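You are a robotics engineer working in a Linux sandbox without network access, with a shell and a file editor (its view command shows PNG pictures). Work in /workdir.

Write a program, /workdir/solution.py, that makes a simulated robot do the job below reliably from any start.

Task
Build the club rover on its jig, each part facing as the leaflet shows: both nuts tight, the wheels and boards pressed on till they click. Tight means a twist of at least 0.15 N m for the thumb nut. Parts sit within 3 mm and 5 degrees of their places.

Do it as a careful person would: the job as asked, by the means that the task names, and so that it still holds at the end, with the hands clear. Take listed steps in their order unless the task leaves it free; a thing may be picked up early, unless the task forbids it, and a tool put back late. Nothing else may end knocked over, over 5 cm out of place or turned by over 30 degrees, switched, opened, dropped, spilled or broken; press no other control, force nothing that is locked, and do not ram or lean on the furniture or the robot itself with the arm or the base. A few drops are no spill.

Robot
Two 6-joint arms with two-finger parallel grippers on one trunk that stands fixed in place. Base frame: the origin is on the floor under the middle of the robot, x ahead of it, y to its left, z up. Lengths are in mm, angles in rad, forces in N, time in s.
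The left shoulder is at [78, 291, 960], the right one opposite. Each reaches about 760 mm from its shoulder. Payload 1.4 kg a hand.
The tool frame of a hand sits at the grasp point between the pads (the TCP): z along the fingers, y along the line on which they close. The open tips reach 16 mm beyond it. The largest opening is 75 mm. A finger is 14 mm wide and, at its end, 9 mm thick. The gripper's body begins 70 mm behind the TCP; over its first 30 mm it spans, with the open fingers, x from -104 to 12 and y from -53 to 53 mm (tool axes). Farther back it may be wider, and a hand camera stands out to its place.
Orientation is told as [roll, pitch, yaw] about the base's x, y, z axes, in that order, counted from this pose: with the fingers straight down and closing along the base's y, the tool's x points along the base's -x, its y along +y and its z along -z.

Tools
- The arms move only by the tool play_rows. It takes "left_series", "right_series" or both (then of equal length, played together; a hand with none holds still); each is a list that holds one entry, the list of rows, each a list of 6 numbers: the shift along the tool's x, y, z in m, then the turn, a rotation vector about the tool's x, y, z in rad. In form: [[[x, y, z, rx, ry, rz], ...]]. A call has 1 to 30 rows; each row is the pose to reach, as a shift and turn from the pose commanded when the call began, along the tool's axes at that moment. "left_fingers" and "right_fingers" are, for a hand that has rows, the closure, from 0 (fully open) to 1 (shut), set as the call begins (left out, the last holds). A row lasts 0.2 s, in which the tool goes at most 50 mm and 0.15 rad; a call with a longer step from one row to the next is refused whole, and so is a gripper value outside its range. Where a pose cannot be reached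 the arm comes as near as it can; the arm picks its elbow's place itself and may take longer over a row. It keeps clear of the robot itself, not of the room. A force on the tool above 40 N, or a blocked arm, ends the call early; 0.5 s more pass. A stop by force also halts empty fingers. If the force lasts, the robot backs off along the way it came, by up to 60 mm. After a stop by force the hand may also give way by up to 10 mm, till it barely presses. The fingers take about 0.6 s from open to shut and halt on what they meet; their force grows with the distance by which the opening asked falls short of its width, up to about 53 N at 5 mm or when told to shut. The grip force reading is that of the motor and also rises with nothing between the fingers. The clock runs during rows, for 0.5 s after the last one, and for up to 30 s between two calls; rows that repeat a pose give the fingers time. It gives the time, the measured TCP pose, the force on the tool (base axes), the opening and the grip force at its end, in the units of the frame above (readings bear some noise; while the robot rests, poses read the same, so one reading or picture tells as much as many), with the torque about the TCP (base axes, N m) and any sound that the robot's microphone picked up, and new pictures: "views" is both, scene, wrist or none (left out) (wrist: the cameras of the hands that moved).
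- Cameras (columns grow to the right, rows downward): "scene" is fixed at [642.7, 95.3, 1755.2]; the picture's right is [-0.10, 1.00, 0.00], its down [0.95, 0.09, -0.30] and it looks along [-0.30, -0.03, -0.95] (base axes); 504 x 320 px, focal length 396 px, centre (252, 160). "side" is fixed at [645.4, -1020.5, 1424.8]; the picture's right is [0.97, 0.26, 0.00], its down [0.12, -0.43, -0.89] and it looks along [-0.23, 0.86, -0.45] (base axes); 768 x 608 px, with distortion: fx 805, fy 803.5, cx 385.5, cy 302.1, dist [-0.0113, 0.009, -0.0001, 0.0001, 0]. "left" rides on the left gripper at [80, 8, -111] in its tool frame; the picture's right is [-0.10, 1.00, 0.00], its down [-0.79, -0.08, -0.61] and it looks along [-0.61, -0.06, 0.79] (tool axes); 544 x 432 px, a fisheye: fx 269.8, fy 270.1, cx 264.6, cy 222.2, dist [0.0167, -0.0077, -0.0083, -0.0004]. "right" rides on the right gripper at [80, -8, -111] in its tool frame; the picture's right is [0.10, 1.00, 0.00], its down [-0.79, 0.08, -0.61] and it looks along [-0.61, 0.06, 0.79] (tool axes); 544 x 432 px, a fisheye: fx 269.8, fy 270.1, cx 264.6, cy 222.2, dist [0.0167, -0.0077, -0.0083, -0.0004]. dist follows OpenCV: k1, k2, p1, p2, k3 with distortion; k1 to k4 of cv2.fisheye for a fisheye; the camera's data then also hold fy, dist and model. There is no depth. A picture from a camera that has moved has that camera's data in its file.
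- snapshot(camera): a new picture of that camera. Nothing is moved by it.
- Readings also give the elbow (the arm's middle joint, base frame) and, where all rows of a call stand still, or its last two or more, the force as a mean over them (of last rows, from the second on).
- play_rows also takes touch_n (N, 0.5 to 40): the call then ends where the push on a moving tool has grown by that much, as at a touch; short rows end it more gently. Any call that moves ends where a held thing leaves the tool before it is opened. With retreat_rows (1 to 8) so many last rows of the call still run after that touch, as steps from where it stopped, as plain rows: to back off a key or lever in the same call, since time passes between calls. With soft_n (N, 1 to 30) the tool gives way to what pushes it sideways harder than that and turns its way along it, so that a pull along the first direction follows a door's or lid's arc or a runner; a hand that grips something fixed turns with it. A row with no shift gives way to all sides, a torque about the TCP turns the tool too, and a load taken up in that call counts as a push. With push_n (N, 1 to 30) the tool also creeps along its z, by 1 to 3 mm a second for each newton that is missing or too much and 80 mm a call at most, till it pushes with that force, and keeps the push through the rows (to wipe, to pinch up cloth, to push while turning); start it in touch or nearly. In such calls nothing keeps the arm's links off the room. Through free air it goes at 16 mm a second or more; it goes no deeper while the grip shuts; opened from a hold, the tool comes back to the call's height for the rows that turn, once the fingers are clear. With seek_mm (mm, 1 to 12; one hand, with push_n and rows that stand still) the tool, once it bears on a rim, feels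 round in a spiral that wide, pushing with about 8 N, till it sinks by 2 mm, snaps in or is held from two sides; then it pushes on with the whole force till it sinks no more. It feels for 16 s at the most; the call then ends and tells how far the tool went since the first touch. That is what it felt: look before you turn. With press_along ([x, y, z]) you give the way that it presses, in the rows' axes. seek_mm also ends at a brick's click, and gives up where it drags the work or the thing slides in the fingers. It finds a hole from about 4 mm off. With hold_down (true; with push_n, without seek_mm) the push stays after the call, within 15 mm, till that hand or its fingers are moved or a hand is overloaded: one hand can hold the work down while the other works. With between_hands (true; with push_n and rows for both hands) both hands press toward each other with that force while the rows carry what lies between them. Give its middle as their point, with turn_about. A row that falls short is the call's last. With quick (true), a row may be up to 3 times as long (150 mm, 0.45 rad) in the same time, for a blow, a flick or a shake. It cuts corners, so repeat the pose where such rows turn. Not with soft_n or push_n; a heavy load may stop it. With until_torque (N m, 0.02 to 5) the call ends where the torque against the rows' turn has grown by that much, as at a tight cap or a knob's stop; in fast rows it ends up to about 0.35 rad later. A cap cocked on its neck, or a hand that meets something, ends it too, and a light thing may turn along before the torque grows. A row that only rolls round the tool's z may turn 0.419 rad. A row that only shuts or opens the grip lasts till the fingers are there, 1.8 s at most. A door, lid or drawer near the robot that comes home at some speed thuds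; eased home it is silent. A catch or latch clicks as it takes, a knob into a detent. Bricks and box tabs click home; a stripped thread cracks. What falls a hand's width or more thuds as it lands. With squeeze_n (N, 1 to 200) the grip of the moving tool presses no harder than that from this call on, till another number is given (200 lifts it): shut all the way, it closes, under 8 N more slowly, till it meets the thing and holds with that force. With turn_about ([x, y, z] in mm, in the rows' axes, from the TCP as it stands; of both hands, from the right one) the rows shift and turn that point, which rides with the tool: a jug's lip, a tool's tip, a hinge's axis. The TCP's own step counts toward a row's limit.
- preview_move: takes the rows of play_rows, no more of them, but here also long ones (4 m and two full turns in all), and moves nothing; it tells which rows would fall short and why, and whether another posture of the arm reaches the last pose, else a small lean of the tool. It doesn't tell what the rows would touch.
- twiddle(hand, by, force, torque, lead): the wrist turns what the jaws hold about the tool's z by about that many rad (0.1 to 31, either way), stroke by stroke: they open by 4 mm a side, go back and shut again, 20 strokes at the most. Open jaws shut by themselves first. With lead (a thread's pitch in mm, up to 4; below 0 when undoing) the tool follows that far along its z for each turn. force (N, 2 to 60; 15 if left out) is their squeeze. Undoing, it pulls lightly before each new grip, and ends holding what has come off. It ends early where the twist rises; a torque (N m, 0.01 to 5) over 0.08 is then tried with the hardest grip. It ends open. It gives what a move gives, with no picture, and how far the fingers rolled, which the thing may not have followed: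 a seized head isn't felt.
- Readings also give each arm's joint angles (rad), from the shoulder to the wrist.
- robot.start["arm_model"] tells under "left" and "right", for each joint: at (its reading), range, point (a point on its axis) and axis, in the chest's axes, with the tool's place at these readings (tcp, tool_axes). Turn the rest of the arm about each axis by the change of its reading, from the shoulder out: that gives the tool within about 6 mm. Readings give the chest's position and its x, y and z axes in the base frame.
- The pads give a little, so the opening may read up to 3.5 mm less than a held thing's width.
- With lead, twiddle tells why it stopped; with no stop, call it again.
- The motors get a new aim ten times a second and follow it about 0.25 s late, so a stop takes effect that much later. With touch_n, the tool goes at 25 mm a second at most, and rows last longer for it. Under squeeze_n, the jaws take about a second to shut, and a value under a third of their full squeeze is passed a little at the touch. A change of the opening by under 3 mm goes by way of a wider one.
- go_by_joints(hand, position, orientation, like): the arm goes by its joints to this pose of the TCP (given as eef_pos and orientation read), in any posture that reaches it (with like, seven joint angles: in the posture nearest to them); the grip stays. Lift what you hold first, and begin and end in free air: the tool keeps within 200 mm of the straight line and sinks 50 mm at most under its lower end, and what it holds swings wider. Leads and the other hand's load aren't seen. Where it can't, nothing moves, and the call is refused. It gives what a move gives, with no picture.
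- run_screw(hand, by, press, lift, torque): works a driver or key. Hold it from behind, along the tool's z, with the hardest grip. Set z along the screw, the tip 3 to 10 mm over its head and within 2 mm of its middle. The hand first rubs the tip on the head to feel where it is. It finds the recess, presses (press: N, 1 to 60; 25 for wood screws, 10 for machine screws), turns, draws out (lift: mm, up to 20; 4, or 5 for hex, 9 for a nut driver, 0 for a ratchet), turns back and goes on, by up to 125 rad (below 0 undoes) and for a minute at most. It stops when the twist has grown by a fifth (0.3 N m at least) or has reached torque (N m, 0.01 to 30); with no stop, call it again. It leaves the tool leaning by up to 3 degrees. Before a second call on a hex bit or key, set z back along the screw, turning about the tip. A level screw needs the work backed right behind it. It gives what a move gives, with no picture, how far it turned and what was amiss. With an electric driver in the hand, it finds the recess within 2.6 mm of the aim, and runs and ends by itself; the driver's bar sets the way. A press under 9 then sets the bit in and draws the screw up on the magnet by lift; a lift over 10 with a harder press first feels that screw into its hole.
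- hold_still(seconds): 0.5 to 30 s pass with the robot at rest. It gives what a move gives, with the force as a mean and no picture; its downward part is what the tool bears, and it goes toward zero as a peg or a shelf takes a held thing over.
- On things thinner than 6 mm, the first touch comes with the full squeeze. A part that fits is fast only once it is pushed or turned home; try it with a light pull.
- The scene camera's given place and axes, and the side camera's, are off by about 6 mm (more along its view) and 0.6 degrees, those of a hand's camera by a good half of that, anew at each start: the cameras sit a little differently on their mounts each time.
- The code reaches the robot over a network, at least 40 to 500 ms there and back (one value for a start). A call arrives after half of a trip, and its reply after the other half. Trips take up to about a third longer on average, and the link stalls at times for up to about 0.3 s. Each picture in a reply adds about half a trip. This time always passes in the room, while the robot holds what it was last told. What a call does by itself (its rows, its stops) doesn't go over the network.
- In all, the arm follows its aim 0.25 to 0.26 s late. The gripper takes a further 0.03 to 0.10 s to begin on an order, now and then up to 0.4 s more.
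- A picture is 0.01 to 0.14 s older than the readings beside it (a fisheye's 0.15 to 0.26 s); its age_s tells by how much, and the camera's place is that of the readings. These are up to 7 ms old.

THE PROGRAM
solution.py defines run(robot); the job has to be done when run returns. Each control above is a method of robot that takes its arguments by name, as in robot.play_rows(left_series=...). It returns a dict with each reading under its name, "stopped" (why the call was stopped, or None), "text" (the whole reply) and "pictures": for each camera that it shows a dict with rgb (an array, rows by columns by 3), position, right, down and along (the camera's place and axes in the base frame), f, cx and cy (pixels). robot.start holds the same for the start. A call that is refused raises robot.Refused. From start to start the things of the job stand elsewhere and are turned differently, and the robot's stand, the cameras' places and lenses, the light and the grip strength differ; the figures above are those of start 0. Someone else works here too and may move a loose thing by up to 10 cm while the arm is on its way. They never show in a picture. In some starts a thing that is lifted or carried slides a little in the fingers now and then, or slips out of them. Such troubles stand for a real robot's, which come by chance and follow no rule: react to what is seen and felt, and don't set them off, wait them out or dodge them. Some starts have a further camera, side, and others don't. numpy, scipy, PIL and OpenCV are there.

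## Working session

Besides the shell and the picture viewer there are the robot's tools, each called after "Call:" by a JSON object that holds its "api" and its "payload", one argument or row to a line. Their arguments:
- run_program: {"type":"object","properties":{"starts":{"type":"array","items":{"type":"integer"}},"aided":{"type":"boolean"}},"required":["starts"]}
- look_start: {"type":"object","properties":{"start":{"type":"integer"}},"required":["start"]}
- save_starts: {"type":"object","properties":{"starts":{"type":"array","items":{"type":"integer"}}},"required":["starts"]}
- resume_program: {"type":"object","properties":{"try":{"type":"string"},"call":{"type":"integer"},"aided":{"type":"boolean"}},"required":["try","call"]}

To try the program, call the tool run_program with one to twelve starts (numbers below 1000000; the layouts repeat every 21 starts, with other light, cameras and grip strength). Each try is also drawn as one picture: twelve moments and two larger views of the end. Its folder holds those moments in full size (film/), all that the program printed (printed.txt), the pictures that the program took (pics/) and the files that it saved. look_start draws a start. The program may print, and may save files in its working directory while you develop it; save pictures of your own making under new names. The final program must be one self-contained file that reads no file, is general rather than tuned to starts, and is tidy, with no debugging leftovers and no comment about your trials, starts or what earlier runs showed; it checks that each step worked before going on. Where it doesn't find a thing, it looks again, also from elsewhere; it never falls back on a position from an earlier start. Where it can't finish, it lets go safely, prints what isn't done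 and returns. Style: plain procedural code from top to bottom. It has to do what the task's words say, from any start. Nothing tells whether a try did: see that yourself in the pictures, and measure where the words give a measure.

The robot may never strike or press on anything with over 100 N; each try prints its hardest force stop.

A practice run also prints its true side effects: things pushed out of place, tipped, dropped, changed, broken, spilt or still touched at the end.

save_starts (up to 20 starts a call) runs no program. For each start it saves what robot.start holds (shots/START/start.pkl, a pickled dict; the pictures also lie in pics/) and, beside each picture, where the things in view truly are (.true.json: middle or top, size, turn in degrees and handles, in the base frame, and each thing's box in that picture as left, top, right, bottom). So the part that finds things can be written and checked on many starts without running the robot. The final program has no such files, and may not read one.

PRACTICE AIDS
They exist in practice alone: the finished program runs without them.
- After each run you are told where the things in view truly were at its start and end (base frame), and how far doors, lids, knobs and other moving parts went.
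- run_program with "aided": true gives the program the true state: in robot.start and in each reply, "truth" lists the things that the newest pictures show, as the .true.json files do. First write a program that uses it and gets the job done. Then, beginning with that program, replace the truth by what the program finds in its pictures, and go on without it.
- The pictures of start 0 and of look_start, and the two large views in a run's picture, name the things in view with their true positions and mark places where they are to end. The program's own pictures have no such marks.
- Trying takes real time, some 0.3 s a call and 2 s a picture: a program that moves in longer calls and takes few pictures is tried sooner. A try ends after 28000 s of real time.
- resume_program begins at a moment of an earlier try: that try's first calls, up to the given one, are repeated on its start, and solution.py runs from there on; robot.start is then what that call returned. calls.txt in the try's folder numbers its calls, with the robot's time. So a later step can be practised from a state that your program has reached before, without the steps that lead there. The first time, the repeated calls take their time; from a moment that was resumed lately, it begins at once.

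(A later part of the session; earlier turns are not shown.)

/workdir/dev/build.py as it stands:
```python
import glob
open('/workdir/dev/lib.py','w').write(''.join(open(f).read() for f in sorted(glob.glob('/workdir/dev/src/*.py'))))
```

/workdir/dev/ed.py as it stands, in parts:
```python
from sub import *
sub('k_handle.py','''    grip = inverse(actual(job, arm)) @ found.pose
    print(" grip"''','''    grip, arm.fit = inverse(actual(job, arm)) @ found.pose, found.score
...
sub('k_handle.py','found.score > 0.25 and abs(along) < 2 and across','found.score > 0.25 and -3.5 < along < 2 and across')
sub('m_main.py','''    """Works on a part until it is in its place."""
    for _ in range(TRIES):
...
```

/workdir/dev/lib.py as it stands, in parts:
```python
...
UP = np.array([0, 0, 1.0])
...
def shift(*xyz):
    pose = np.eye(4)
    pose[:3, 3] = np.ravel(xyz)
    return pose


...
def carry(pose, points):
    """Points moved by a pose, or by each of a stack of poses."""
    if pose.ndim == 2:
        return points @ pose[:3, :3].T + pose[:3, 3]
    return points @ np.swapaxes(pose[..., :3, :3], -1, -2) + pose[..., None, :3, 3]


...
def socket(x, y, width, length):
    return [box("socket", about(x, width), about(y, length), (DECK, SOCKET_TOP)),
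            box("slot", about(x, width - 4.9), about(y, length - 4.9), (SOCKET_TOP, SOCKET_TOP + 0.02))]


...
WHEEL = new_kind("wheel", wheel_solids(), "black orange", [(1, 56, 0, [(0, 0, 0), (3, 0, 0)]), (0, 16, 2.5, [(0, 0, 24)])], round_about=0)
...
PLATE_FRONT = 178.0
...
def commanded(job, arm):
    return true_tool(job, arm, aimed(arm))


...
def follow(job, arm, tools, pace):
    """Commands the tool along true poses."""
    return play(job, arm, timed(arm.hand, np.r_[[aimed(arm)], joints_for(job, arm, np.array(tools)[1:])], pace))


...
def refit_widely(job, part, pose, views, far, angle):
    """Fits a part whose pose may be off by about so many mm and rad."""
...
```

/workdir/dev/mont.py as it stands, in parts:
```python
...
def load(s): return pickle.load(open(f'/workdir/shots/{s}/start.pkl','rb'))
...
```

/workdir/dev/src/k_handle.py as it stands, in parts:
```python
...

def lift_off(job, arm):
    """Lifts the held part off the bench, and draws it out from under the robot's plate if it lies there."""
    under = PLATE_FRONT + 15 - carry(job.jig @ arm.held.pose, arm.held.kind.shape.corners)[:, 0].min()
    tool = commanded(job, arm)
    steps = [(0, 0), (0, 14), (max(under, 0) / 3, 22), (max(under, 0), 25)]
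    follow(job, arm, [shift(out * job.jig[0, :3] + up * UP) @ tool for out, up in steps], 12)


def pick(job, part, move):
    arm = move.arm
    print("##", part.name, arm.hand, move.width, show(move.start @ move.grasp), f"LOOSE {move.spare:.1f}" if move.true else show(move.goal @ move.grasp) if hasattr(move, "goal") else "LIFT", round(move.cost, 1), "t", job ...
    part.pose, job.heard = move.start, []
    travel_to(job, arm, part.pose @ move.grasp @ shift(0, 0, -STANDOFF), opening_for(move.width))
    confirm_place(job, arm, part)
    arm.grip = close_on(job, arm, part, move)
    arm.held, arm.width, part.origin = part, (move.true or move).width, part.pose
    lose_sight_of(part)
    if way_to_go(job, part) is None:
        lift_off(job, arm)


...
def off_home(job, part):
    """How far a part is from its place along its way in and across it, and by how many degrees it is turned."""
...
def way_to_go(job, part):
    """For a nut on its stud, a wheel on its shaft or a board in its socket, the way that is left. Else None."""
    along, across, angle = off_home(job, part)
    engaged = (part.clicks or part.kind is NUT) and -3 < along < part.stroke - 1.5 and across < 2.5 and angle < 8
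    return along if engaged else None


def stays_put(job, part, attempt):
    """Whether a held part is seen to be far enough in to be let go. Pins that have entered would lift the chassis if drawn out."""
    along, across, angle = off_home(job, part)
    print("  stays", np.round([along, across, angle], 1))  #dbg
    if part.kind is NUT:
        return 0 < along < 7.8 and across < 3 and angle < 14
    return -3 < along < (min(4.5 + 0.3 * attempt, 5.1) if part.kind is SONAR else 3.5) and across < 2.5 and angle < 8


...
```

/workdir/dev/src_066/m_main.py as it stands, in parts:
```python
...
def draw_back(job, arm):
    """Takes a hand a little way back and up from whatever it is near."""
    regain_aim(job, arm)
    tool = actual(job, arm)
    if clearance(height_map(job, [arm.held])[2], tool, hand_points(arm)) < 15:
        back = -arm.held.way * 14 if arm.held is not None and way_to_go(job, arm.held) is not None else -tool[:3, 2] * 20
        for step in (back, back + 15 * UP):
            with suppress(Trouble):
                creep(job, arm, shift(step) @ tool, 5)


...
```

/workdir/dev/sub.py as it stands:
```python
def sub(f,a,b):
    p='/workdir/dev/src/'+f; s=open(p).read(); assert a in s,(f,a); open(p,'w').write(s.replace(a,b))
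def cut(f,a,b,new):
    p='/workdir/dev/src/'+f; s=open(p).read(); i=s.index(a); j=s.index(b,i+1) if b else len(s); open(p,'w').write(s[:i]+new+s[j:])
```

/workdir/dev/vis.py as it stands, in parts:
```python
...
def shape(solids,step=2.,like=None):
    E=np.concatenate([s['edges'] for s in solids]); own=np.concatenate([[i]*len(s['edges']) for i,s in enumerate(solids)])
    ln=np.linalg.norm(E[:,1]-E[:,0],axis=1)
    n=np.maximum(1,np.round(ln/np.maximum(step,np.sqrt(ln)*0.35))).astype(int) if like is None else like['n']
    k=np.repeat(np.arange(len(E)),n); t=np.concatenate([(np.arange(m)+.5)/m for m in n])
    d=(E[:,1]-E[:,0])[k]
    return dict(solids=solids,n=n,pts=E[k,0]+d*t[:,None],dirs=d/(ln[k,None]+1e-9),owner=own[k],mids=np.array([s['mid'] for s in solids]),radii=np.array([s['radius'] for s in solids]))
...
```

```bash
cd /workdir; cat dev/src/h_move.py; cat dev/src/l_turn.py
```

```text
# ---------------------------------------------------------------- moving

ARM_BALLS = 11
CLICKS = {"snap": 1, "click": 1, "pop": -1}
STRETCHED, STRAIGHTEST = 0.62, 0.47
STIFFNESS = np.array([80, 80, 80, 10, 10, 10]) * 1000.0
REST = {"left": np.array([0.9, -0.15, 1.45, 1.25, 0, 0]), "right": np.array([-0.9, -0.15, 1.45, 1.25, 0, 0])}


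def take_readings(job, reply):
    for line in reply["text"].splitlines():
        if line.startswith("heard"):
            sounds = [CLICKS[word] for word in line.replace(",", " ").split() if word in CLICKS]
            job.heard, job.clicks = job.heard + sounds, job.clicks + sum(sounds)
    for arm in job.arms.values():
        arm.q = joint_angles(arm.hand, read_pose(reply, arm.hand))[0]
        arm.gap = reply[arm.hand + "_finger_gap"]
        if arm.held is not None:
            arm.held.pose = actual(job, arm) @ arm.grip


def actual(job, arm):
    return true_tool(job, arm, arm.q)


def aimed(arm):
    return joint_angles(arm.hand, arm.aim)[0]


def commanded(job, arm):
    return true_tool(job, arm, aimed(arm))


def bent(q):
    """Joint angles with the elbow no straighter than the arm follows well, and the hand pointing as before."""
    return q + np.maximum(STRAIGHTEST - q[..., 2:3], 0) * (0, -0.49, 1, -0.51, 0, 0)


def short_rows(arm, path, stretch):
    """Rows of joint angles, with more put in wherever a step is longer than `stretch` plain rows may be."""
    stops = np.r_[[aimed(arm)], path]
    tools = tool_pose(arm.hand, stops)
    far, angle = apart(tools[:-1], tools[1:])
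    counts = (np.maximum(far / 49, angle / 8.5) / stretch).astype(int) + 1
    return np.concatenate([np.linspace(a, b, count + 1)[1:] for a, b, count in zip(stops, stops[1:], counts)])


def play(job, arm, path, gap=None, **options):
    """Plays rows of joint angles, and opens or shuts the fingers to `gap` as they begin. Gives the last reply."""
    aims = tool_pose(arm.hand, short_rows(arm, bent(np.array(path)), 3 if "quick" in options else 1))
    if gap is not None:
        options[arm.hand + "_fingers"] = float(np.clip(1 - gap / 75, 0, 1))
    for first in range(0, len(aims), 30):
        batch = aims[first:first + 30]
        rows = to_step(inverse(arm.aim) @ batch) * (0.001, 0.001, 0.001, 1, 1, 1)
        try:
            reply = job.robot.play_rows(**{arm.hand + "_series": [rows.tolist()]}, **options)
        except job.robot.Refused as refusal:
            raise Trouble(f"a move of the {arm.hand} arm was refused: {refusal}") from refusal
        take_readings(job, reply)
        arm.aim = batch[-1]
        short = [f"{key}: {value}" for key, value in reply.items() if "out of reach" in key]
        if reply["stopped"] or short:
            arm.aim, arm.lost = read_pose(reply, arm.hand), True
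        if short or (reply["stopped"] and "until_torque" not in options):
            raise Trouble(f"the {arm.hand} arm was stopped: {reply['stopped'] or short[0]}")
    return reply


def regain_aim(job, arm):
    """After a stop the commanded pose is known only roughly: command the present pose anew."""
    if arm.lost:
        aim = tool_pose(arm.hand, np.clip(arm.q, JOINT_LOW + 0.02, JOINT_HIGH - 0.02))
        angles = Rotation.from_matrix(aim[:3, :3] @ FINGERS_DOWN).as_euler("xyz")
        try:
            take_readings(job, job.robot.go_by_joints(hand=arm.hand, position=aim[:3, 3].tolist(), orientation=angles.tolist()))
            arm.aim, arm.lost = aim, False
        except job.robot.Refused:
            pass


def timed(hand, path, pace):
    """Rows along a finely spaced path of joint angles: `pace` mm a row at most, easing in and out."""
    tools = tool_pose(hand, path)
    far, angle = apart(tools[:-1], tools[1:])
    run = np.r_[0, np.cumsum(np.max([far / pace, angle / min(8, pace / 3), np.abs(np.diff(path[:, 2])) / 0.12], 0) + 1e-9)]
    count = int(run[-1] + 1.6) + (run[-1] > 1.5)
    steps = np.minimum(np.minimum(0.5 * np.arange(1, count + 1), 0.35 * np.arange(count, 0, -1)), 1)
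    at = np.cumsum(steps) / steps.sum() * run[-1]
    return np.stack([np.interp(at, run, angles) for angles in path.T], 1)


def between(start, end, count):
    """Poses on the straight way from one to another, both included."""
    step = to_step(inverse(start) @ end)
    poses = np.tile(EYE, (count, 1, 1))
    shares = np.linspace(0, 1, count)[:, None]
    poses[:, :3, :3], poses[:, :3, 3] = Rotation.from_rotvec(shares * step[3:]).as_matrix(), shares * step[:3]
    return start @ poses


def follow(job, arm, tools, pace):
    """Commands the tool along true poses."""
    return play(job, arm, timed(arm.hand, np.r_[[aimed(arm)], joints_for(job, arm, np.array(tools)[1:])], pace))


def stay(job, arm, rows, gap=None, **options):
    return play(job, arm, [aimed(arm)] * rows, gap, **options)


def joints_for(job, arm, tools):
    q, room = solve(job, arm, tools)
    if np.min(room) < 0.002:
        raise Trouble(f"a pose is out of the {arm.hand} arm's reach")
    return bent(q)


def learn_lead(job, arm, q, rate):
    """Learns by how much the command must lead the soft joints. The lead stays small, in case the hand is resting on something."""
    lead = arm.lead + rate * (q - arm.q)
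    arm.lead = lead * 16 / max(apart(true_tool(job, arm, q), true_tool(job, arm, q + lead))[0], 16)


def creep(job, arm, goal, rows=4, gap=None):
    """Goes slowly to a pose nearby in free air."""
    q = joints_for(job, arm, goal)
    rows = max(rows, int(abs(q - aimed(arm))[2] / 0.025))
    play(job, arm, np.linspace(aimed(arm), q + arm.lead, rows + 1)[1:], gap)
    learn_lead(job, arm, q, 0.45)


def hover(job, arm, goal, within, tries, spot=EYE):
    """Creeps until a spot on the tool is truly within so many mm of its goal, along each axis.

    With the elbow nearly straight, the joints' friction alone can read as a force and stop the arm. It then goes on.
    """
    for _ in range(tries):
        try:
            creep(job, arm, goal, int(3 + apart(actual(job, arm), goal)[0] / 8))
        except Trouble:
            if not arm.lost or arm.q[2] > STRETCHED:
                raise
            regain_aim(job, arm)
        if (np.abs((goal @ spot - actual(job, arm) @ spot)[:3, 3]) <= within).all():
            return True
    return False


def arm_spheres(job, arm, q, as_read=False):
    """Middles (one set for each row of q) and radii of spheres that cover an arm, truly or as its readings have it."""
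    errors = arm.errors * (not as_read)
    upper, fore, wrist, _, tool = link_poses(arm.hand, q + joint_errors(q, errors))
    hand = [(x, y, -75, 36) for x in (-80, -45, -10) for y in (-40, 0, 40)] + [(80, 0, -120, 28), (42, 0, -120, 22), (-44, 0, -125, 52)]
    hand += [(x, side * (arm.gap / 2 + 4), z, r) for side in SIDES for x, z, r in ((0, 9, 8), (-4, -3, 11), (-11, -18, 17), (-26, -36, 28))]
    hand += [(*carry(arm.grip, arm.held.kind.middle), arm.held.kind.radius)] if arm.held is not None else []
    groups = ((upper, [(0, 0, z, 48) for z in (70, 140, 200, 264)]), (fore, [(x, 0, 58, 46) for x in (50, 115, 180, 245)]),
              (wrist, [(0, 0, 74, 48), (-68, 0, 70, 44), (-45, 0, 30, 36)]), (tool, hand))
    middles = np.concatenate([carry(stand_pose(job, arm, errors) @ link, np.array(balls)[:, :3]) for link, balls in groups], -2)
    return middles, np.concatenate([np.array(balls)[:, 3] for _, balls in groups])


def arms_apart(job, arm, q, other_q, balls=None):
    """Least distance from an arm at each row of q to the other arm, or to that one's first few spheres.

    The robot guards itself by its readings, so these must stay apart as well as the true arms.
    """
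    gaps = []
    for as_read in (False, True):
        mine, radii = arm_spheres(job, arm, np.atleast_2d(q), as_read)
        theirs, their_radii = arm_spheres(job, job.arms[OTHER[arm.hand]], np.atleast_2d(other_q), as_read)
        gaps.append((norm(mine[:, :, None] - theirs[:, None, :balls]) - radii[:, None] - their_radii[:balls]).min((1, 2)))
    return np.min(gaps, 0)


def hand_points(arm):
    points = [pad_points(arm.gap)[::4], body_points(arm.gap)]
    return np.concatenate(points + ([carry(arm.grip, arm.held.kind.shape.corners)] if arm.held is not None else []))


def route(job, arm, goal_q):
    """A clear path of joint angles to the goal, or None. Where no plain way is clear, it first leads out of each end's narrows."""
    other, ends_q = job.arms[OTHER[arm.hand]], np.array([aimed(arm), goal_q])
    maps, points, ends = height_map(job, [arm.held, other.held]), hand_points(arm), true_tool(job, arm, ends_q)
    near, low = arms_apart(job, arm, ends_q, other.q), np.minimum(clearance(maps[0], ends, points), 0)
    wrist_low = wrist_room(job, arm, ends_q, maps[1])

    def is_clear(path):
        tools = true_tool(job, arm, path)
        away = np.array([far + 2 * angle for far, angle in (apart(end, tools) for end in ends)])
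        clear = np.where(away.min(0) > 45, clearance(maps[2], tools, points) > 12,
                         clearance(maps[0], tools, points) > np.minimum(away.min(0) / 4, 3) + low[away.argmin(0)] - 1)
        clear &= wrist_room(job, arm, path, maps[1]) > np.minimum((away / 5 + wrist_low[:, None] - 13).min(0), 20)
        return clear & (arms_apart(job, arm, path, other.q) > np.minimum((away / 5 + near[:, None] - 4).min(0), 35))
    random, exits = np.random.default_rng(0), [[q] for q in ends_q]
    for _ in range(5):
        outer = np.array([steps[-1] for steps in exits])
        for rise in (0, 25, 50, 90, 140, None):
            raised, room = solve(job, arm, shift(0, 0, rise or 0) @ true_tool(job, arm, outer))
            raised = np.where(room[:, None] > 0.03, raised, outer - np.eye(6)[1] * (140 if rise is None else rise) / 400)
            tucked = [np.r_[q[0], REST[arm.hand][1:]] for q in raised] if rise is None else []
            stops = exits[0] + [raised[0]] + tucked + [raised[1]] + exits[1][::-1]
            path = np.concatenate([np.linspace(a, b, int(np.abs(a - b).max() / 0.025) + 2) for a, b in zip(stops, stops[1:])])
            if is_clear(path).all():
                return path
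        for steps in exits:
            tried = np.clip(steps[-1] + random.normal(0, 0.11, (80, 6)), JOINT_LOW + (0.05, 0.05, 0.35, 0.05, 0.05, 0.05), JOINT_HIGH - 0.05)
            room = np.minimum(clearance(maps[2], true_tool(job, arm, tried), points), arms_apart(job, arm, tried, other.q))
            room = np.minimum(room, 70) - 30 * norm(tried - steps[-1])
            steps += next(([q] for q in tried[np.argsort(-room)[:25]] if is_clear(np.linspace(steps[-1], q, 12)).all()), [])
    return None


def way_to(job, arm, goal_q):
    """A clear path to these joint angles, or None. The other arm makes way if it must."""
    regain_aim(job, arm)
    other = job.arms[OTHER[arm.hand]]
    path = route(job, arm, goal_q) if arms_apart(job, arm, goal_q, other.q)[0] > 45 or other.held is not None else None
    if path is None and other.held is None and goal_q is not REST[arm.hand] and park(job, other):
        path = route(job, arm, goal_q)
    return path


def travel(job, arm, goal_q, gap=None):
    path = way_to(job, arm, goal_q)
    if path is None:
        raise Trouble(f"the {arm.hand} arm finds no clear way")
    rows = timed(arm.hand, path, 44)
    play(job, arm, np.r_[rows, rows[-1:]], gap)
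    arm.lead = 0.6 * (goal_q - arm.q)


def park(job, arm):
    """Takes an arm out of the way. Tells whether it had to move."""
    away = norm(arm.q - REST[arm.hand]) > 0.1
    if away:
        travel(job, arm, REST[arm.hand])
    return away


def travel_to(job, arm, goal, gap=None):
    travel(job, arm, joints_for(job, arm, goal), gap)


def look(job, arm):
    """A picture from a hand, once the soft arm has come to rest."""
    for _ in range(4):
        time.sleep(0.6)
        picture, before = job.robot.snapshot(camera=arm.hand)["pictures"][arm.hand], actual(job, arm)
        arm.q = joint_angles(arm.hand, camera_pose(picture) @ inverse(arm.mount))[0]
        if apart(before, actual(job, arm))[0] < 4.5:
            break
    if arm.held is not None:
        arm.held.pose = actual(job, arm) @ arm.grip
    view = hand_view(job, arm, picture)
    if arm.held is not None:
        arm.held.pose = actual(job, arm) @ arm.grip
    return view


def look_from(job, arm, q):
    """The picture from these joint angles, or None if the arm can't get there."""
    try:
        travel(job, arm, q)
    except Trouble:
        return None
    return hands_seen_from(job, look(job, arm))


def viewpoints(job, arm, target, distances):
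    """Joint angles at which the hand's camera sees a point from clear air, with the lines of sight."""
    choices = np.arange(0, 360, 15), (-20, -5, 10, 25, 40, 55), distances, (0.1, 0.35, 0.58), (-0.3, 0, 0.3)
    headings, tilts, fars, rises, asides = [values.ravel() for values in np.meshgrid(*choices)]
    tools = turn(2, np.radians(headings)) @ turn(1, -np.radians(tilts)) @ pose_of(FINGERS_DOWN, (0, 0, 0))
    cameras = tools @ mount_pose(arm)
    sights = (cameras @ turn(1, asides) @ turn(0, rises))[:, :3, 2]
    tools[:, :3, 3] = target - sights * fars[:, None] - cameras[:, :3, 3]
    q, room = solve(job, arm, tools)
    on_stand = carry(job.jig @ tools, np.array([(0, 0, 0), (80, 0, -111), (-90, 0, -80)]))[..., 0].min(1) < 205
    good = (room > 0.08) & ~on_stand & (sights[:, 2] < -0.3)
    heights = np.maximum(height_map(job, [arm.held])[2], MAT + 45)
    good[good] = np.minimum(clearance(heights, tools[good], hand_points(arm)), wrist_room(job, arm, q[good], heights)) > 20
    return q[good], sights[good], fars[good]


def force_offset(job, arm, q, point, force):
    """How far the joints' command must lead for the soft joints to press with a force at a point."""
    tool = true_tool(job, arm, q)
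    moved = true_tool(job, arm, q + 1e-4 * np.eye(6)) @ inverse(tool)
    return (carry(moved, point[None])[:, 0] - point) @ force / 1e-4 / STIFFNESS


def start_job(robot):
    job = Record(robot=robot, parts=new_parts(), heard=[], clicks=0, chassis=EYE, setting=SETTING,
                 leaflet=[shift(side * 80, 172, 0) for side in SIDES], arms={hand: new_arm(robot.start, hand) for hand in HANDS})
    job.jig, _ = find_jig(robot.start["pictures"]["scene"])
    return job


# ---------------------------------------------------------------- tightening a nut

NUT_OPENING, NUT_TWIST = 38.0, 0.22
THREAD_PITCH, THREAD_LENGTH = 0.8, 4.6


def plan_strokes(job, part):
    """The arm and grasp that can turn a nut farthest, with the nut's poses along one clockwise stroke."""
    maps, grasps = height_map(job, [part]), grasps_for(NUT)
    seat = job.chassis @ shift(0, 0, 2.5) @ part.home
    poses, best = seat @ turn(2, -np.radians(np.arange(0, 720, 6))), None
    for arm in job.arms.values():
        cost, tools = grasp_table(job, arm, grasps, poses[:60], maps, (NUT_OPENING - 22.7) / 2, (0, 0, 6))
        cost, swing = np.r_[cost, cost], np.tile(solve(job, arm, tools)[0][..., 5], (2, 1))
        for length in range(24, 5, -1):
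            windows = np.lib.stride_tricks.sliding_window_view(np.arange(120), length)[:60]
            total = cost[windows].mean(1) + cost[windows].max(1) / 2 + 40 / length
            total[np.abs(np.diff(swing[windows], axis=1)).max(1) > 0.5] = np.inf
            first, grasp = np.unravel_index(total.argmin(), total.shape)
            if total[first, grasp] < (best.cost if best else np.inf):
                best = Record(cost=total[first, grasp], arm=arm, grasp=grasps.poses[grasp], poses=poses[windows[first]])
    if best is None:
        raise Trouble(f"no hand can turn the {part.name}")
    return best


def stroke_angles(job, plan):
    """The nut's angle at each row of a stroke: gently at first, and slower where the elbow has to swing."""
    elbow = joints_for(job, plan.arm, plan.poses @ plan.grasp)[:, 2]
    run = np.r_[0, np.cumsum(np.maximum(np.abs(np.diff(elbow)) / 0.11, 0.78))]
    return np.interp(np.r_[0, 0.4, np.linspace(1.1, run[-1], min(int(run[-1]) + 1, 29))], run, np.radians(6) * np.arange(len(run)))


def stroke(job, arm, plan, height, push):
    """Turns the nut through one stroke and swings the open fingers back. Gives the angle turned, and whether the twist stopped it."""
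    angles = stroke_angles(job, plan)
    nuts = shift(0, 0, height) @ job.chassis @ plan.start @ turn(2, -angles)
    q = joints_for(job, arm, nuts @ plan.grasp)
    for attempt in range(4):
        if attempt or np.abs((actual(job, arm) - nuts[0] @ plan.grasp)[:3, 3]).max() > 2.2:
            hover(job, arm, nuts[0] @ plan.grasp, 2.2, 2 + attempt)
        stay(job, arm, 2, 0, squeeze_n=50)
        if 19 < arm.gap < 25:
            break
        print(" miss", arm.gap, end="")  #dbg
        stay(job, arm, 2, NUT_OPENING)
    else:
        raise Trouble("the nut is not between the fingers")
    rows = q + np.linspace(1, 0, len(q))[:, None] * arm.lead + [force_offset(job, arm, row, nuts[0, :3, 3], -push * UP) for row in q]
    reply = play(job, arm, rows[1:], until_torque=NUT_TWIST)
    reached = norm(q - arm.q).argmin()
    print(f" [{np.degrees(angles[reached]):.0f} {wrench(job, arm)[5]:.2f} g{arm.gap} z{(actual(job, arm) - nuts[reached] @ plan.grasp)[2, 3]:.1f}{' STOP' * bool(reply['stopped'])}]", end="")  #dbg
    back = (q + np.linspace(1, 0, len(q))[:, None] * arm.lead)[:reached:2][::-1]
    play(job, arm, np.r_[[q[reached]] * 2, back, q[:1] + arm.lead], NUT_OPENING, quick=True)
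    learn_lead(job, arm, q[0], 0.4)
    return angles[reached], bool(reply["stopped"])


def tighten(job, part):
    """Turns a nut down, stroke by stroke, until it withstands the twist time after time.

    The joints' friction can feign a twist. So it takes more such stops in a row once one has proved false,
    or while the nut can't yet have come down the whole thread.
    """
    plan = plan_strokes(job, part)
    arm, plan.start = plan.arm, inverse(job.chassis) @ plan.poses[0]
    standoff = plan.poses[0] @ plan.grasp @ shift(0, 0, -STANDOFF)
    print("## tighten", arm.hand, show(standoff), len(plan.poses) * 6, "t", job.robot.last["time_s"])  #dbg
    park(job, job.arms[OTHER[arm.hand]])
    travel_to(job, arm, standoff, NUT_OPENING)
    refit_chassis(job, [look(job, arm)])
    creep(job, arm, standoff @ shift(0, 0, STANDOFF - 14))
    turns, withstood, needed, height, part.fast = 0, 0, 2, way_to_go(job, part), False
    while not part.fast and turns < 9:
        left = np.clip(height - 2.3 - THREAD_PITCH * turns, 0, 2.5)
        angle, stopped = stroke(job, arm, plan, left, 1.5 if turns < 1 and height > 3 else 0.3)
        turns, part.turns = turns + angle / (2 * np.pi), part.turns + angle / (2 * np.pi)
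        if withstood and not (stopped and angle < 0.6):
            withstood, needed = 0, min(needed + 1, 7)
        withstood += stopped
        part.fast = withstood >= (needed if part.turns * THREAD_PITCH > THREAD_LENGTH else 7)
    creep(job, arm, standoff, 5)
    print(" TIGHT", round(part.turns, 1), "t", job.robot.last["time_s"])  #dbg
    part.pose = job.chassis @ shift(0, 0, 1) @ part.home
    views = [look(job, arm)]
    views += watch(job, arm, part)
    refit_chassis(job, views)
    check_place(job, part, views)
```

```bash
cd /workdir; export OMP_NUM_THREADS=1 OPENBLAS_NUM_THREADS=1; cp -r dev/src dev/src_068; cp solution.py dev/solution_068.py; cat dev/sub.py; cat dev/t5.py; cat dev/rp.py | head -70; sed -n 1,400p dev/src/j_plan.py | grep -n "way_to_go" ; grep -n "way_to_go" dev/src/i_search.py dev/src/e_calib.py dev/src/g_clear.py
```

```text
def sub(f,a,b):
    p='/workdir/dev/src/'+f; s=open(p).read(); assert a in s,(f,a); open(p,'w').write(s.replace(a,b))
def cut(f,a,b,new):
    p='/workdir/dev/src/'+f; s=open(p).read(); i=s.index(a); j=s.index(b,i+1) if b else len(s); open(p,'w').write(s[:i]+new+s[j:])
from rp import *
job,V=rebuild('068_start477',820,{},{0:64,1:128,2:153,3:191,4:319,5:470,6:493,7:669,8:718,9:741,10:799},skip=(60,460))
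pickle.dump((job,{i:slim(v) for i,v in V.items() if i>460}),open('r477.pkl','wb'))
print()
for i,v in V.items():
    if i<460 or not v.sure: continue
    oth=[(BENCH,EYE)]+[(p.kind.shape,p.home) for p,at in zip(job.parts,(0,0,0,0,0,0,493,669,718,741,799)) if i>=at]
    ch=fit_edges(CHASSIS,EYE,[v],oth,(3,3,2,.03,.03,.04),(10,6,3,2),shift(0,0,DECK))
    ch0=fit_edges(CHASSIS,EYE,[v],oth,(0.7,0.7,0.1,0.001,0.001,0.007),(4,2),shift(0,0,DECK))
    print(i,v.hand[0],v.call,rel(ch.pose@shift(0,0,DECK),shift(0,0,DECK)),round(ch.score,2),round(ch0.score,2),ch.count)
# rebuild a job state from the pictures of a tidy run
from ex import *
import glob,json
def pics(run):
    fs=sorted(glob.glob(f'/workdir/runs/{run}/pics/*.png'),key=lambda f:int(f.split('/')[-1].split('_')[0]))
    calls=[int(l.split()[0]) for l in open(f'/workdir/runs/{run}/calls.txt') if 'snapshot' in l]
    def ld(f):
        p=json.load(open(f[:-3]+'json')); p['rgb']=cv2.imread(f)[...,::-1].copy(); return p
    st={f.split('_')[-1][:-4]:ld(f) for f in fs if '/000_' in f}
    fs=[f for f in fs if '/000_' not in f]
    return st,[(c,int(f.split('/')[-1].split('_')[0]),f.split('_')[-1][:-4],f) for c,f in zip(calls,fs)],ld
def rebuild(run,upto,gaps={},done_from={},skip=()):
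    st,ps,ld=pics(run)
    z=pickle.load(open('/workdir/runs/065_start442/ck_0.pkl','rb'))['arms']
    job=Record(robot=Record(n=0,last={'time_s':0}),parts=new_parts(),heard=[],clicks=0,chassis=EYE,setting=SETTING,leaflet=[shift(s*80,172,0) for s in SIDES],arms={})
    for h in HANDS:
        m=z[h]['mount']; read=camera_pose(st[h])@inverse(m); q=joint_angles(h,read)[0]
        job.arms[h]=Record(hand=h,aim=read,lost=True,q=q,q_seen=q,gap=75,held=None,grip=None,width=0,fit=0,lead=np.zeros(6),errors=np.zeros(27),doubt=np.diag(FIRST_DOUBT**2),gain=np.ones(3),mount=m)
    job.jig,_=find_jig(st['scene']); V={}
    for k,(c,i,h,f) in enumerate(ps):
        if i>upto: break
        if skip and skip[0]<i<skip[1]: continue
        for n,at in done_from.items():
            if i>=at: job.parts[n].pose=job.parts[n].home; job.parts[n].done=True; job.parts[n].fast=n>3
        arm=job.arms[h]; p=ld(f); arm.q=joint_angles(h,camera_pose(p)@inverse(arm.mount))[0]
        arm.gap=75
        for (a,b,hh),g in gaps.items():
            if a<=i<=b and hh==h: arm.gap=g
        job.robot.n=c; V[i]=hands_seen_from(job,lib.hand_view(job,arm,p)); V[i].call=c
        if k==11:
            for a in job.arms.values(): print('mount',calibrate_mount(a,[v for v in V.values() if v.hand==a.hand]))
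            find_leaflet(job,list(V.values()))
    return job,V
```

```bash
cd /workdir; cat dev/src/j_plan.py
```

```text
# ---------------------------------------------------------------- choosing grasps

def grasps_for(kind):
    if kind.grasps is None:
        kind.grasps = grasps_of(kind.shape, kind.pinches)
    return kind.grasps


def some_grasps(grasps, chosen):
    return Record(poses=grasps.poses[chosen], widths=grasps.widths[chosen], costs=grasps.costs[chosen])


def seat_costs(job, arm, part, grasps, maps):
    """For each grasp the cost of bringing the part into its place, and the part's pose there.

    The part goes the last `drop` mm without the fingers needing room. The clamp's holes allow a slant.
    It costs more if the arm would lose its reach once the part has swivelled a little between the pads.
    """
    slants = np.array((0, 4, -4, 8, -8) if part.kind is CLAMP else (0,))
    seats = job.chassis @ shift(-part.way * part.drop) @ part.home @ turn(0, np.radians(slants))[:, None] @ part.kind.turns
    seats, lift = seats.reshape(-1, 4, 4), -part.way * (part.stroke + 8 - part.drop)
    sunk = shift(1.5 * part.way - 2.5 * UP) if part.kind is WHEEL or part.kind is SONAR else EYE
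    cost, tools = grasp_table(job, arm, grasps, sunk @ seats, maps, 2, lift)
    if part.kind is SONAR:
        cost = np.minimum(cost, 0.9 + grasp_table(job, arm, grasps, shift(1.5 * part.way) @ seats, maps, 2, lift)[0])
    swivelled = shift(lift) @ tools[np.isfinite(cost)] @ turn(1, np.array([-0.1, 0.1]))[:, None]
    cost[np.isfinite(cost)] += 1.2 * (solve(job, arm, swivelled)[1].min(0) < 0.045)
    cost += np.repeat(np.abs(slants) / 8, len(part.kind.turns))[:, None]
    return cost.min(0), seats[cost.argmin(0)]


def free_spots(job, part, maps):
    """A few well separated spots on the mat where there is room to lay the part down, out of the wheels' way, the best first."""
    free = (maps[1] < MAT + 1) & (maps[0] > MAT - 0.01)
    room = cv2.distanceTransform(free.astype(np.uint8), cv2.DIST_L2, 3)
    spots = np.mgrid[-330:331:10, -140:121:10].reshape(2, -1).T
    spare = room[spots[:, 1] - MAP_CORNER[1], spots[:, 0] - MAP_CORNER[0]] - part.kind.radius
    feet = carry(inverse(job.jig), np.array(list(ARM_FOOT.values())))[:, :2]
    awkward = np.abs(norm(spots[:, None] - feet) - 400)
    spare[(np.abs(spots[:, 0]) < 130 + part.kind.radius) & (spots[:, 1] > 25 - part.kind.radius)] = 0
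    cost = np.where(spare > 4, awkward.min(1) / 100 + awkward.max(1) / 200 - np.minimum(spare, 30) / 20, np.inf)
    chosen = []
    while np.isfinite(cost.min()) and len(chosen) < 4:
        chosen.append(spots[cost.argmin()])
        cost[norm(spots - chosen[-1]) < 90] = np.inf
    return chosen


def set_downs(job, part, maps, slant=0.0):
    """Poses in which the part may be laid down on the way, each with a cost for the chance that it topples.

    It is let go aslant by the share `slant` of the angle that would tip it over.
    """
    for spot in free_spots(job, part, maps):
        for rest in [rest for rest in part.kind.rests if rest.tipping > 9]:
            round_on_top = part.kind.round_about is not None and abs(rest.pose[2, part.kind.round_about]) > 0.9
            for angle in {-slant * rest.tipping, slant * rest.tipping}:
                pose = turn(0, np.radians(angle)) @ rest.pose
                height = MAT - carry(pose, part.kind.shape.corners)[:, 2].min()
                for yaw in range(0, 1 if round_on_top and not slant else 360, 30):
                    yield shift(*spot, height) @ turn(2, np.radians(yaw)) @ pose, 3 + 12 / rest.tipping


def thinned(cost, count):
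    """Indices of the cheapest few grasps and of an even choice among the other possible ones."""
    possible = np.flatnonzero(np.isfinite(cost))
    return np.r_[possible[np.argsort(cost[possible])[:count // 4]], possible[::len(possible) // count + 1]]


def meeting_poses(job):
    """Poses of a part, turned every way, low over the bench between the two arms."""
    poses = np.tile(EYE, (1500, 1, 1))
    poses[:, :3, :3] = Rotation.random(len(poses), random_state=0).as_matrix()
    poses[:, :3, 3] = carry(inverse(job.jig), np.array([(420, 0, 880), (480, 0, 890), (390, 0, 900)]))[np.arange(len(poses)) % 3]
    return poses


def hands_apart(giving, width, takings, widths):
    """The least distance between a gripper on a part and another one at each of these grasps, also while that one comes."""
    space = np.zeros(len(takings))
    for other in np.unique(widths):
        points = np.r_[pad_points(other + 10)[::2], pad_points(other, False)[:40], body_points(other + 10)[::2]]
        poses = inverse(giving) @ takings[widths == other]
        poses = np.float32([poses, shift(0, 0, 14) @ poses, poses @ shift(0, 0, -14)])
        space[widths == other] = distance_to_gripper(carry(poses, np.float32(points)), width).min((0, 2))
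    return space


def meeting_room(job, arm, tools):
    """The room that an arm has to its limits at these poses in the air and on the way to them."""
    room = np.minimum(solve(job, arm, tools)[1], solve(job, arm, tools @ shift(0, 0, -STANDOFF - 20))[1])
    return np.where(tools[..., 2, 2] < 0.1, room, 0)


def meeting_ease(job, giver, giving, taking, poses, maps):
    """How well two hands can hold a part at each of these poses: the least of their margins, 1 being ample."""
    taker = job.arms[OTHER[giver.hand]]
    holds = (giver, poses @ giving), (taker, poses @ taking)
    q, other_q = [solve(job, arm, tools)[0] for arm, tools in holds]
    margins = [meeting_room(job, arm, tools) / 0.6 for arm, tools in holds]
    margins += [clearance(maps[2], tools, body_points(40)[::2]) / 70 for _, tools in holds]
    margins += [arms_apart(job, giver, q, other_q, ARM_BALLS) / 70, arms_apart(job, taker, other_q, q, ARM_BALLS) / 70]
    return np.min(margins, 0)


def best_meeting(job, giver, giving, taking, pose, maps):
    random = np.random.default_rng(0)
    for size in np.geomspace(1, 0.3, 6):
        steps = random.normal(0, size, (100, 6)) * (25, 25, 25, 0.15, 0.15, 0.15)
        tried = pose @ np.array([EYE] + [from_step(step) for step in steps])
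        ease = meeting_ease(job, giver, giving, taking, tried, maps)
        pose = tried[(np.minimum(ease, 0.9) - tried[:, 2, 3] / 600).argmax()]
    return pose


def hand_overs(job, giver, grasps, givings, to_go, maps):
    """For grasps of one hand, the cheapest way on by the other hand: cost, the other's grasp, and where they meet."""
    meetings, takings = meeting_poses(job), np.unique(thinned(to_go, 50))
    taken = some_grasps(grasps, takings)
    their_room = meeting_room(job, job.arms[OTHER[giver.hand]], meetings[:, None] @ taken.poses)
    for index in givings if len(takings) else ():
        giving = grasps.poses[index]
        room = np.minimum(meeting_room(job, giver, meetings @ giving)[:, None], their_room)
        space = hands_apart(giving, grasps.widths[index], taken.poses, taken.widths)
        cost = to_go[takings] + 2 * taken.poses[:, :3, 2] @ giving[:3, 2] + np.maximum(9 - space, 0) / 2 + 0.4 / np.maximum(room.max(0), 0.1)
        cost[(space < 2) | (room.max(0) < 0.15)] = np.inf
        for choice in np.argsort(cost)[:min(3, np.isfinite(cost).sum())]:
            poses = meetings[np.argsort(-room[:, choice])[:8]]
            ease = meeting_ease(job, giver, giving, taken.poses[choice], poses, maps)
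            if ease.max() > 0.25:
                yield index, cost[choice] + 4, takings[choice], poses[ease.argmax()]
                break


def for_both_arms(job, costs, *arguments):
    """A table of costs and one of poses, a row for each arm."""
    return map(np.array, zip(*[costs(job, arm, *arguments) for arm in job.arms.values()]))


def plan_move(job, part, slant=0.0):
    """The next move with a part: which arm takes it how, who takes it over, and where it goes. None if there is none.

    The move is final if it ends at the part's place. Otherwise the part is laid down to be grasped anew.
    """
    maps, grasps, turns = height_map(job, [part]), grasps_for(part.kind), part.kind.turns
    takes, lying = for_both_arms(job, grasp_costs, grasps, part.pose @ turns, maps)
    to_go, goals = for_both_arms(job, seat_costs, part, grasps, maps)
    takes += np.random.default_rng(part.tries).random(takes.shape) * min(part.tries, 3) * 0.4
    final, passed_to = np.ones(to_go.shape, bool), np.full(to_go.shape, -1)
    if (takes + to_go).min() > 7.5 and np.isfinite(takes).any():
        chosen = np.unique(np.concatenate([thinned(cost, 70) for cost in (*takes, *to_go, grasps.costs)]))
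        grasps = some_grasps(grasps, chosen)
        takes, lying, to_go, goals, final, passed_to = [table[:, chosen] for table in (takes, lying, to_go, goals, final, passed_to)]
        stops = [(*for_both_arms(job, grasp_costs, grasps, pose @ turns, maps), risk) for pose, risk in set_downs(job, part, maps, slant)]
        direct, seats = to_go.copy(), goals.copy()
        for givings in (takes + np.inf, takes, np.min([takes] + [stop[0] for stop in stops], 0)):
            for hand, arm in enumerate(job.arms.values()):
                for index, cost, taking, pose in hand_overs(job, arm, grasps, np.unique(thinned(givings[hand], 60)), direct[1 - hand], maps):
                    if cost < to_go[hand, index]:
                        to_go[hand, index], goals[hand, index], passed_to[hand, index] = cost, pose, taking
            for cost, poses, risk in stops * 3:
                through = cost + (cost + to_go).min() + risk
                better = through < to_go
                to_go[better], goals[better], final[better], passed_to[better] = through[better], poses[better], False, -1
            if (takes + to_go).min() < 12:
                break
    hand, index = np.unravel_index((takes + to_go).argmin(), takes.shape)
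    if not np.isfinite(to_go[hand, index]) or takes[hand, index] > 4.5:
        return None
    move = Record(arm=job.arms[HANDS[hand]], grasp=grasps.poses[index], width=grasps.widths[index], start=lying[hand, index],
                  goal=goals[hand, index], final=final[hand, index], taker=None, true=None)
    move.cost = (takes + to_go).min()  #dbg
    taking = passed_to[hand, index]
    if taking >= 0:
        move.goal = best_meeting(job, move.arm, move.grasp, grasps.poses[taking], move.goal, maps)
        move.taker = Record(arm=job.arms[HANDS[1 - hand]], grasp=grasps.poses[taking], width=grasps.widths[taking], start=move.goal,
                            goal=seats[1 - hand, taking], final=True, true=None)
    return move


# ---------------------------------------------------------------- parts that lie awkwardly

MOST_SKEW, FAR_OFF, DRAG = np.radians(36), 600.0, 50.0


@lru_cache(None)
def close_hull(hand, gap):
    """Points on a gripper's body and on the very barrel of its camera."""
    body, barrel = body_points(gap), rod("grey", 2, (0, 0), (-26, 21), (2, 21), sides=8)
    return np.r_[body[body[:, 0] < 60], carry(shift(80, 8 if hand == "left" else -8, -111) @ turn(1, -0.657), barrel.corners)]


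def pinched_span(points, inset):
    """Where points, given in the tool's frame, begin and end between fingers that are taken as `inset` smaller all round."""
    x, y, z = np.moveaxis(points, -1, 0)
    between_fingers = (z < 16 - inset) & (x < 7 - inset) & (x > np.minimum(1.2 * z - 20, -7) + inset)
    return np.where(between_fingers, y, 99).min(1), np.where(between_fingers, y, -99).max(1)


def skin_of(kind):
    return np.float32(np.r_[appearances(kind)[0].reshape(-1, 3)[::53], kind.shape.points[::len(kind.shape.points) // 400 + 1]])


def rim_bite(kind, poses, true_poses, widths):
    """How far within the pads' outline a round part has the two opposite spots where it is to be pinched. Else it squirts out."""
    x, _, z = np.moveaxis(carry(np.float32(inverse(poses)), skin_of(kind)), -1, 0)
    within = np.min([16 - z, 7 - x, 0.7 * (x - np.minimum(1.2 * z - 20, -7))], 0)
    across = carry(np.float32(inverse(true_poses)), skin_of(kind))[..., 1]
    return np.min([np.where(side * across > np.array(widths)[..., None] / 2 - 0.15, within, -20).max(-1) for side in SIDES], 0)


def rate_askew(job, arm, part, true, skews, maps):
    """For true grasps changed by small steps: the new grasps, their widths, and how many mm they have to spare."""
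    poses = np.tile(EYE, (len(skews), 1, 1))
    poses[:, :3, :3], poses[:, :3, 3] = Rotation.from_rotvec(skews[:, 3:]).as_matrix(), skews[:, :3]
    poses = true.poses @ poses
    local = carry(np.float32(inverse(poses)), skin_of(part.kind))
    low, high = pinched_span(local, -2)
    poses[:, :3, 3] += poses[:, :3, 1] * (low + high)[:, None] / 2
    widths, tools = np.clip(np.ceil((high - low) / 2) * 2, 4, 70), part.pose @ poses
    bite = sum(np.clip(np.diff(pinched_span(local, inset), axis=0)[0] - true.widths + 4, -2, 2) for inset in (2, 3.5, 5)) / 2 + 1.5
    if part.kind.round_about is not None:
        bite = np.minimum(bite, rim_bite(part.kind, poses, true.poses, true.widths) - 3)
    q, reach = solve(job, arm, np.array([tools, shift(0, 0, 25) @ tools, tools @ shift(0, 0, -STANDOFF)]))
    reach = np.minimum((reach - 0.04) * 100, wrist_room(job, arm, q, maps[1]) - 8).min(0)
    spare = np.min([bite, reach, 68 - high + low, local[..., 2].min(1) + 38, (MOST_SKEW - norm(skews[:, 3:])) * 40], 0)
    for width in np.unique(widths):
        chosen, gap = widths == width, min(width + 6, 75)
        spare[chosen] = np.min([spare[chosen], clearance(maps[1], tools[chosen], close_hull(arm.hand, gap)) - 0.5,
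                                2 * clearance(maps[0], tools[chosen], pad_points(gap)) + 1], 0)
    return poses, widths, spare


def plan_askew(job, part, maps):
    """A grasp that misses a pinch's direction by some degrees, or None. It serves to lift a part that no true grasp reaches."""
    grasps, random, options = grasps_for(part.kind), np.random.default_rng(part.tries), []
    grasps = Record(poses=(part.kind.turns[:, None] @ grasps.poses).reshape(-1, 4, 4), widths=np.tile(grasps.widths, len(part.kind.turns)))
    downward = np.flatnonzero((part.pose @ grasps.poses)[:, 2, 2] < -0.3)
    for arm in job.arms.values() if len(downward) else ():
        index, skews = random.choice(downward, 5000), np.zeros((5000, 6))
        for size in np.geomspace(1, 0.1, 9):
            skews += random.normal(0, size, skews.shape) * (3, 0, 2, 0.3, 0.15, 0.3)
            true = Record(poses=grasps.poses[index], widths=grasps.widths[index])
            poses, widths, spare = rate_askew(job, arm, part, true, skews, maps)
            slope = np.abs((part.pose @ poses)[:, 2, 1])
            best = np.argsort(4 * slope + 2 * norm(skews[:, 3:]) + np.maximum(norm(skews[:, :3]) - 5, 0) - spare)[:int(20 + 100 * size)]
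            options.append(Record(arm=arm, grasp=poses[best[0]], width=widths[best[0]], start=part.pose, spare=spare[best[0]],
                                  true=Record(grasp=true.poses[best[0]], width=true.widths[best[0]]),
                                  cost=9 - spare[best[0]] + 4 * slope[best[0]] + 2 * norm(skews[best[0], 3:])))
            index, skews = [np.repeat(table[best], 800 // len(best), 0) for table in (index, skews)]
    return min((option for option in options if option.spare > -2), key=lambda option: option.cost, default=None)


def plan_fetch(job, part):
    """The surest grasp, true or else askew, to lift a part from where it lies, wherever it may go then. None if there is none."""
    maps, grasps = height_map(job, [part]), grasps_for(part.kind)
    costs, lying = for_both_arms(job, grasp_costs, grasps, part.pose @ part.kind.turns, maps, 4)
    costs += np.random.default_rng(part.tries).random(costs.shape) * min(part.tries, 3) * 0.3
    hand, index = np.unravel_index(costs.argmin(), costs.shape)
    if costs.min() > 4.5:
        return plan_askew(job, part, maps)
    return Record(arm=job.arms[HANDS[hand]], grasp=grasps.poses[index], width=grasps.widths[index], start=lying[hand, index],
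                  true=None, cost=costs.min())


def plan_drag(job, part):
    """How a shut hand's tip can rest on a far part, just past its middle, and the way to draw it nearer. None if there is none."""
    maps, corners, middle = height_map(job, [part]), carry(part.pose, part.kind.shape.corners), carry(part.pose, part.kind.middle)
    ways = turn(2, np.radians(np.arange(0, 360, 5)))[:, :3, 0]
    slid = np.array([[shift(way * far) for way in ways] for far in np.linspace(5, DRAG + 5, 7)])
    free = clearance(maps[0], slid, corners).min(0) > -2
    ways, leeway = ways[free], np.minimum(*[np.cumprod([np.roll(free, side * n) for n in (1, 2)], 0).sum(0) for side in SIDES])[free]
    headings, tilts, rolls = np.radians(np.mgrid[0:360:4, 40:67:2, -90:91:15].reshape(3, -1))
    tools = turn(2, headings) @ turn(1, -tilts) @ pose_of(FINGERS_DOWN, (0, 0, 0)) @ turn(2, rolls)
    tips = carry(tools, np.array([(x, side * 2.7, 15.5) for x in (-4.6, 5.8) for side in SIDES]))
    weights = np.exp(tips[..., 2:].min(1, keepdims=True) - tips[..., 2:])
    tips, options = (weights * tips).sum(1) / weights.sum(1), []
    to_feet = (carry(inverse(job.jig), np.array([ARM_FOOT[hand] for hand in job.arms])) - middle) * (1, 1, 0)
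    for arm, toward in zip(job.arms.values(), unit(to_feet)) if len(ways) and norm(to_feet).min() > FAR_OFF else ():
        way = ways[(ways @ toward + 0.15 * leeway).argmax()]
        tools[:, :3, 3] = np.r_[middle[:2] - 4.5 * way[:2], corners[:, 2].max()] - tips
        ends = np.array([tools, shift(way * DRAG) @ tools])
        q, reach = solve(job, arm, np.r_[ends, shift(0, 0, 12) @ ends[:1]])
        spare = np.min([(reach.min(0) - 0.04) * 100, wrist_room(job, arm, q, maps[1]).min(0) - 8,
                        2 * clearance(maps[1], ends, close_hull(arm.hand, 0)).min(0) - 4], 0)
        best = spare.argmax()
        options.append(Record(arm=arm, tool=tools[best].copy(), way=way, spare=spare[best], gain=way @ toward))
        print(" drag", arm.hand, way.round(2), round(way @ toward, 2), norm(to_feet).round(), show(tools[best]), np.degrees(rolls[best]).round(), spare[best].round(1))  #dbg
    options = [option for option in options if option.spare > 0 and option.gain > 0.5]
    return max(options, key=lambda option: option.spare + 10 * option.gain, default=None)
```

```bash
cd /workdir/dev; export OMP_NUM_THREADS=1 OPENBLAS_NUM_THREADS=1; python3 - <<'E'
from sub import *
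cut('k_handle.py','def lift_off(job, arm):','def pick(job, part, move):','''def lift_off(job, arm):
    """Lifts the held part off the bench, and draws it out from under the robot's plate if it lies there.

    A wheel that may hang on its shaft's tip is drawn off along the shaft instead, lest the chassis be lifted with it.
    """
    part, tool = arm.held, commanded(job, arm)
    if part.kind is WHEEL and may_be_caught(job, part):
        return follow(job, arm, [tool, shift(-part.way * (part.stroke + 9 - off_home(job, part)[0])) @ tool], 4)
    under = PLATE_FRONT + 15 - carry(job.jig @ part.pose, part.kind.shape.corners)[:, 0].min()
    steps = [(0, 0), (0, 14), (max(under, 0) / 3, 22), (max(under, 0), 25)]
    follow(job, arm, [shift(out * job.jig[0, :3] + up * UP) @ tool for out, up in steps], 12)


''')
sub('k_handle.py','''def stays_put(job, part, attempt):''','''def may_be_caught(job, part):
    """Whether a part is so near its place that it may be on the tip of its shaft or stud, or in the mouth of its socket."""
    along, across, _ = off_home(job, part)
    return -3 < along < part.stroke + 5 and across < 6


def stays_put(job, part, attempt):''')
sub('m_main.py','back = -arm.held.way * 14 if arm.held is not None and way_to_go(job, arm.held) is not None else','back = -arm.held.way * 14 if arm.held is not None and may_be_caught(job, arm.held) else')
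E
python3 build.py; cat > t6.py <<'E'
from rp import *
job,V=pickle.load(open('r477.pkl','rb'))
for i,v in V.items():
    if 578<=i<=612: print(i,v.hand,v.call,v.sure)
for n in (7,8,9,10): job.parts[n].done=False; job.parts[n].pose=None
p=job.parts[7]
vs=[V[i] for i in V if 582<=i<=600]
for out in (2,5,8):
  for v in vs:
    f=refit_widely(job,p,shift(out,0,0)@p.home,[v],3,.1); p.pose=f.pose
    print(out,v.call,v.hand,round(f.score,2),np.round(off_home(job,p),1),way_to_go(job,p),may_be_caught(job,p))
  break
E
timeout 200 python3 t6.py
```

```text
582 right 529 True
583 left 530 True
586 left 533 True
588 left 535 True
590 left 537 True
598 left 545 True
600 left 547 True
607 left 554 True
610 left 556 True
Traceback (most recent call last):
  File "/workdir/dev/t6.py", line 10, in <module>
    f=refit_widely(job,p,shift(out,0,0)@p.home,[v],3,.1); p.pose=f.pose
  File "/workdir/dev/lib.py", line 1258, in refit_widely
    best = refit(job, part, pose, views, doubt * 0.7)
  File "/workdir/dev/lib.py", line 1251, in refit
    return fit_edges(part.kind.shape, pose, views, surroundings(job, part), doubt, reaches, shift(part.kind.middle))
  File "/workdir/dev/lib.py", line 636, in fit_edges
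    found = [edge_candidates(view, shape, pose, others, reach) for view in views]
             ~~~~~~~~~~~~~~~^^^^^^^^^^^^^^^^^^^^^^^^^^^^^^^^^^
  File "/workdir/dev/lib.py", line 605, in edge_candidates
    colour = sum(sample(view.image, across + side * along) for side in (-1, 0, 1)) / 3
             ~~~^^^^^^^^^^^^^^^^^^^^^^^^^^^^^^^^^^^^^^^^^^^^^^^^^^^^^^^^^^^^^^^^^^
  File "/workdir/dev/lib.py", line 605, in <genexpr>
    colour = sum(sample(view.image, across + side * along) for side in (-1, 0, 1)) / 3
                 ~~~~~~^^^^^^^^^^^^^^^^^^^^^^^^^^^^^^^^^^^
  File "/workdir/dev/lib.py", line 179, in sample
    return cv2.remap(image, pixels.astype(np.float32), None, cv2.INTER_LINEAR, borderMode=cv2.BORDER_REPLICATE)
           ~~~~~~~~~^^^^^^^^^^^^^^^^^^^^^^^^^^^^^^^^^^^^^^^^^^^^^^^^^^^^^^^^^^^^^^^^^^^^^^^^^^^^^^^^^^^^^^^^^^^
cv2.error: OpenCV(4.12.0) /io/opencv/modules/imgproc/src/imgwarp.cpp:694: error: (-215:Assertion failed) !ssize.empty() in function 'remapBilinear'
```

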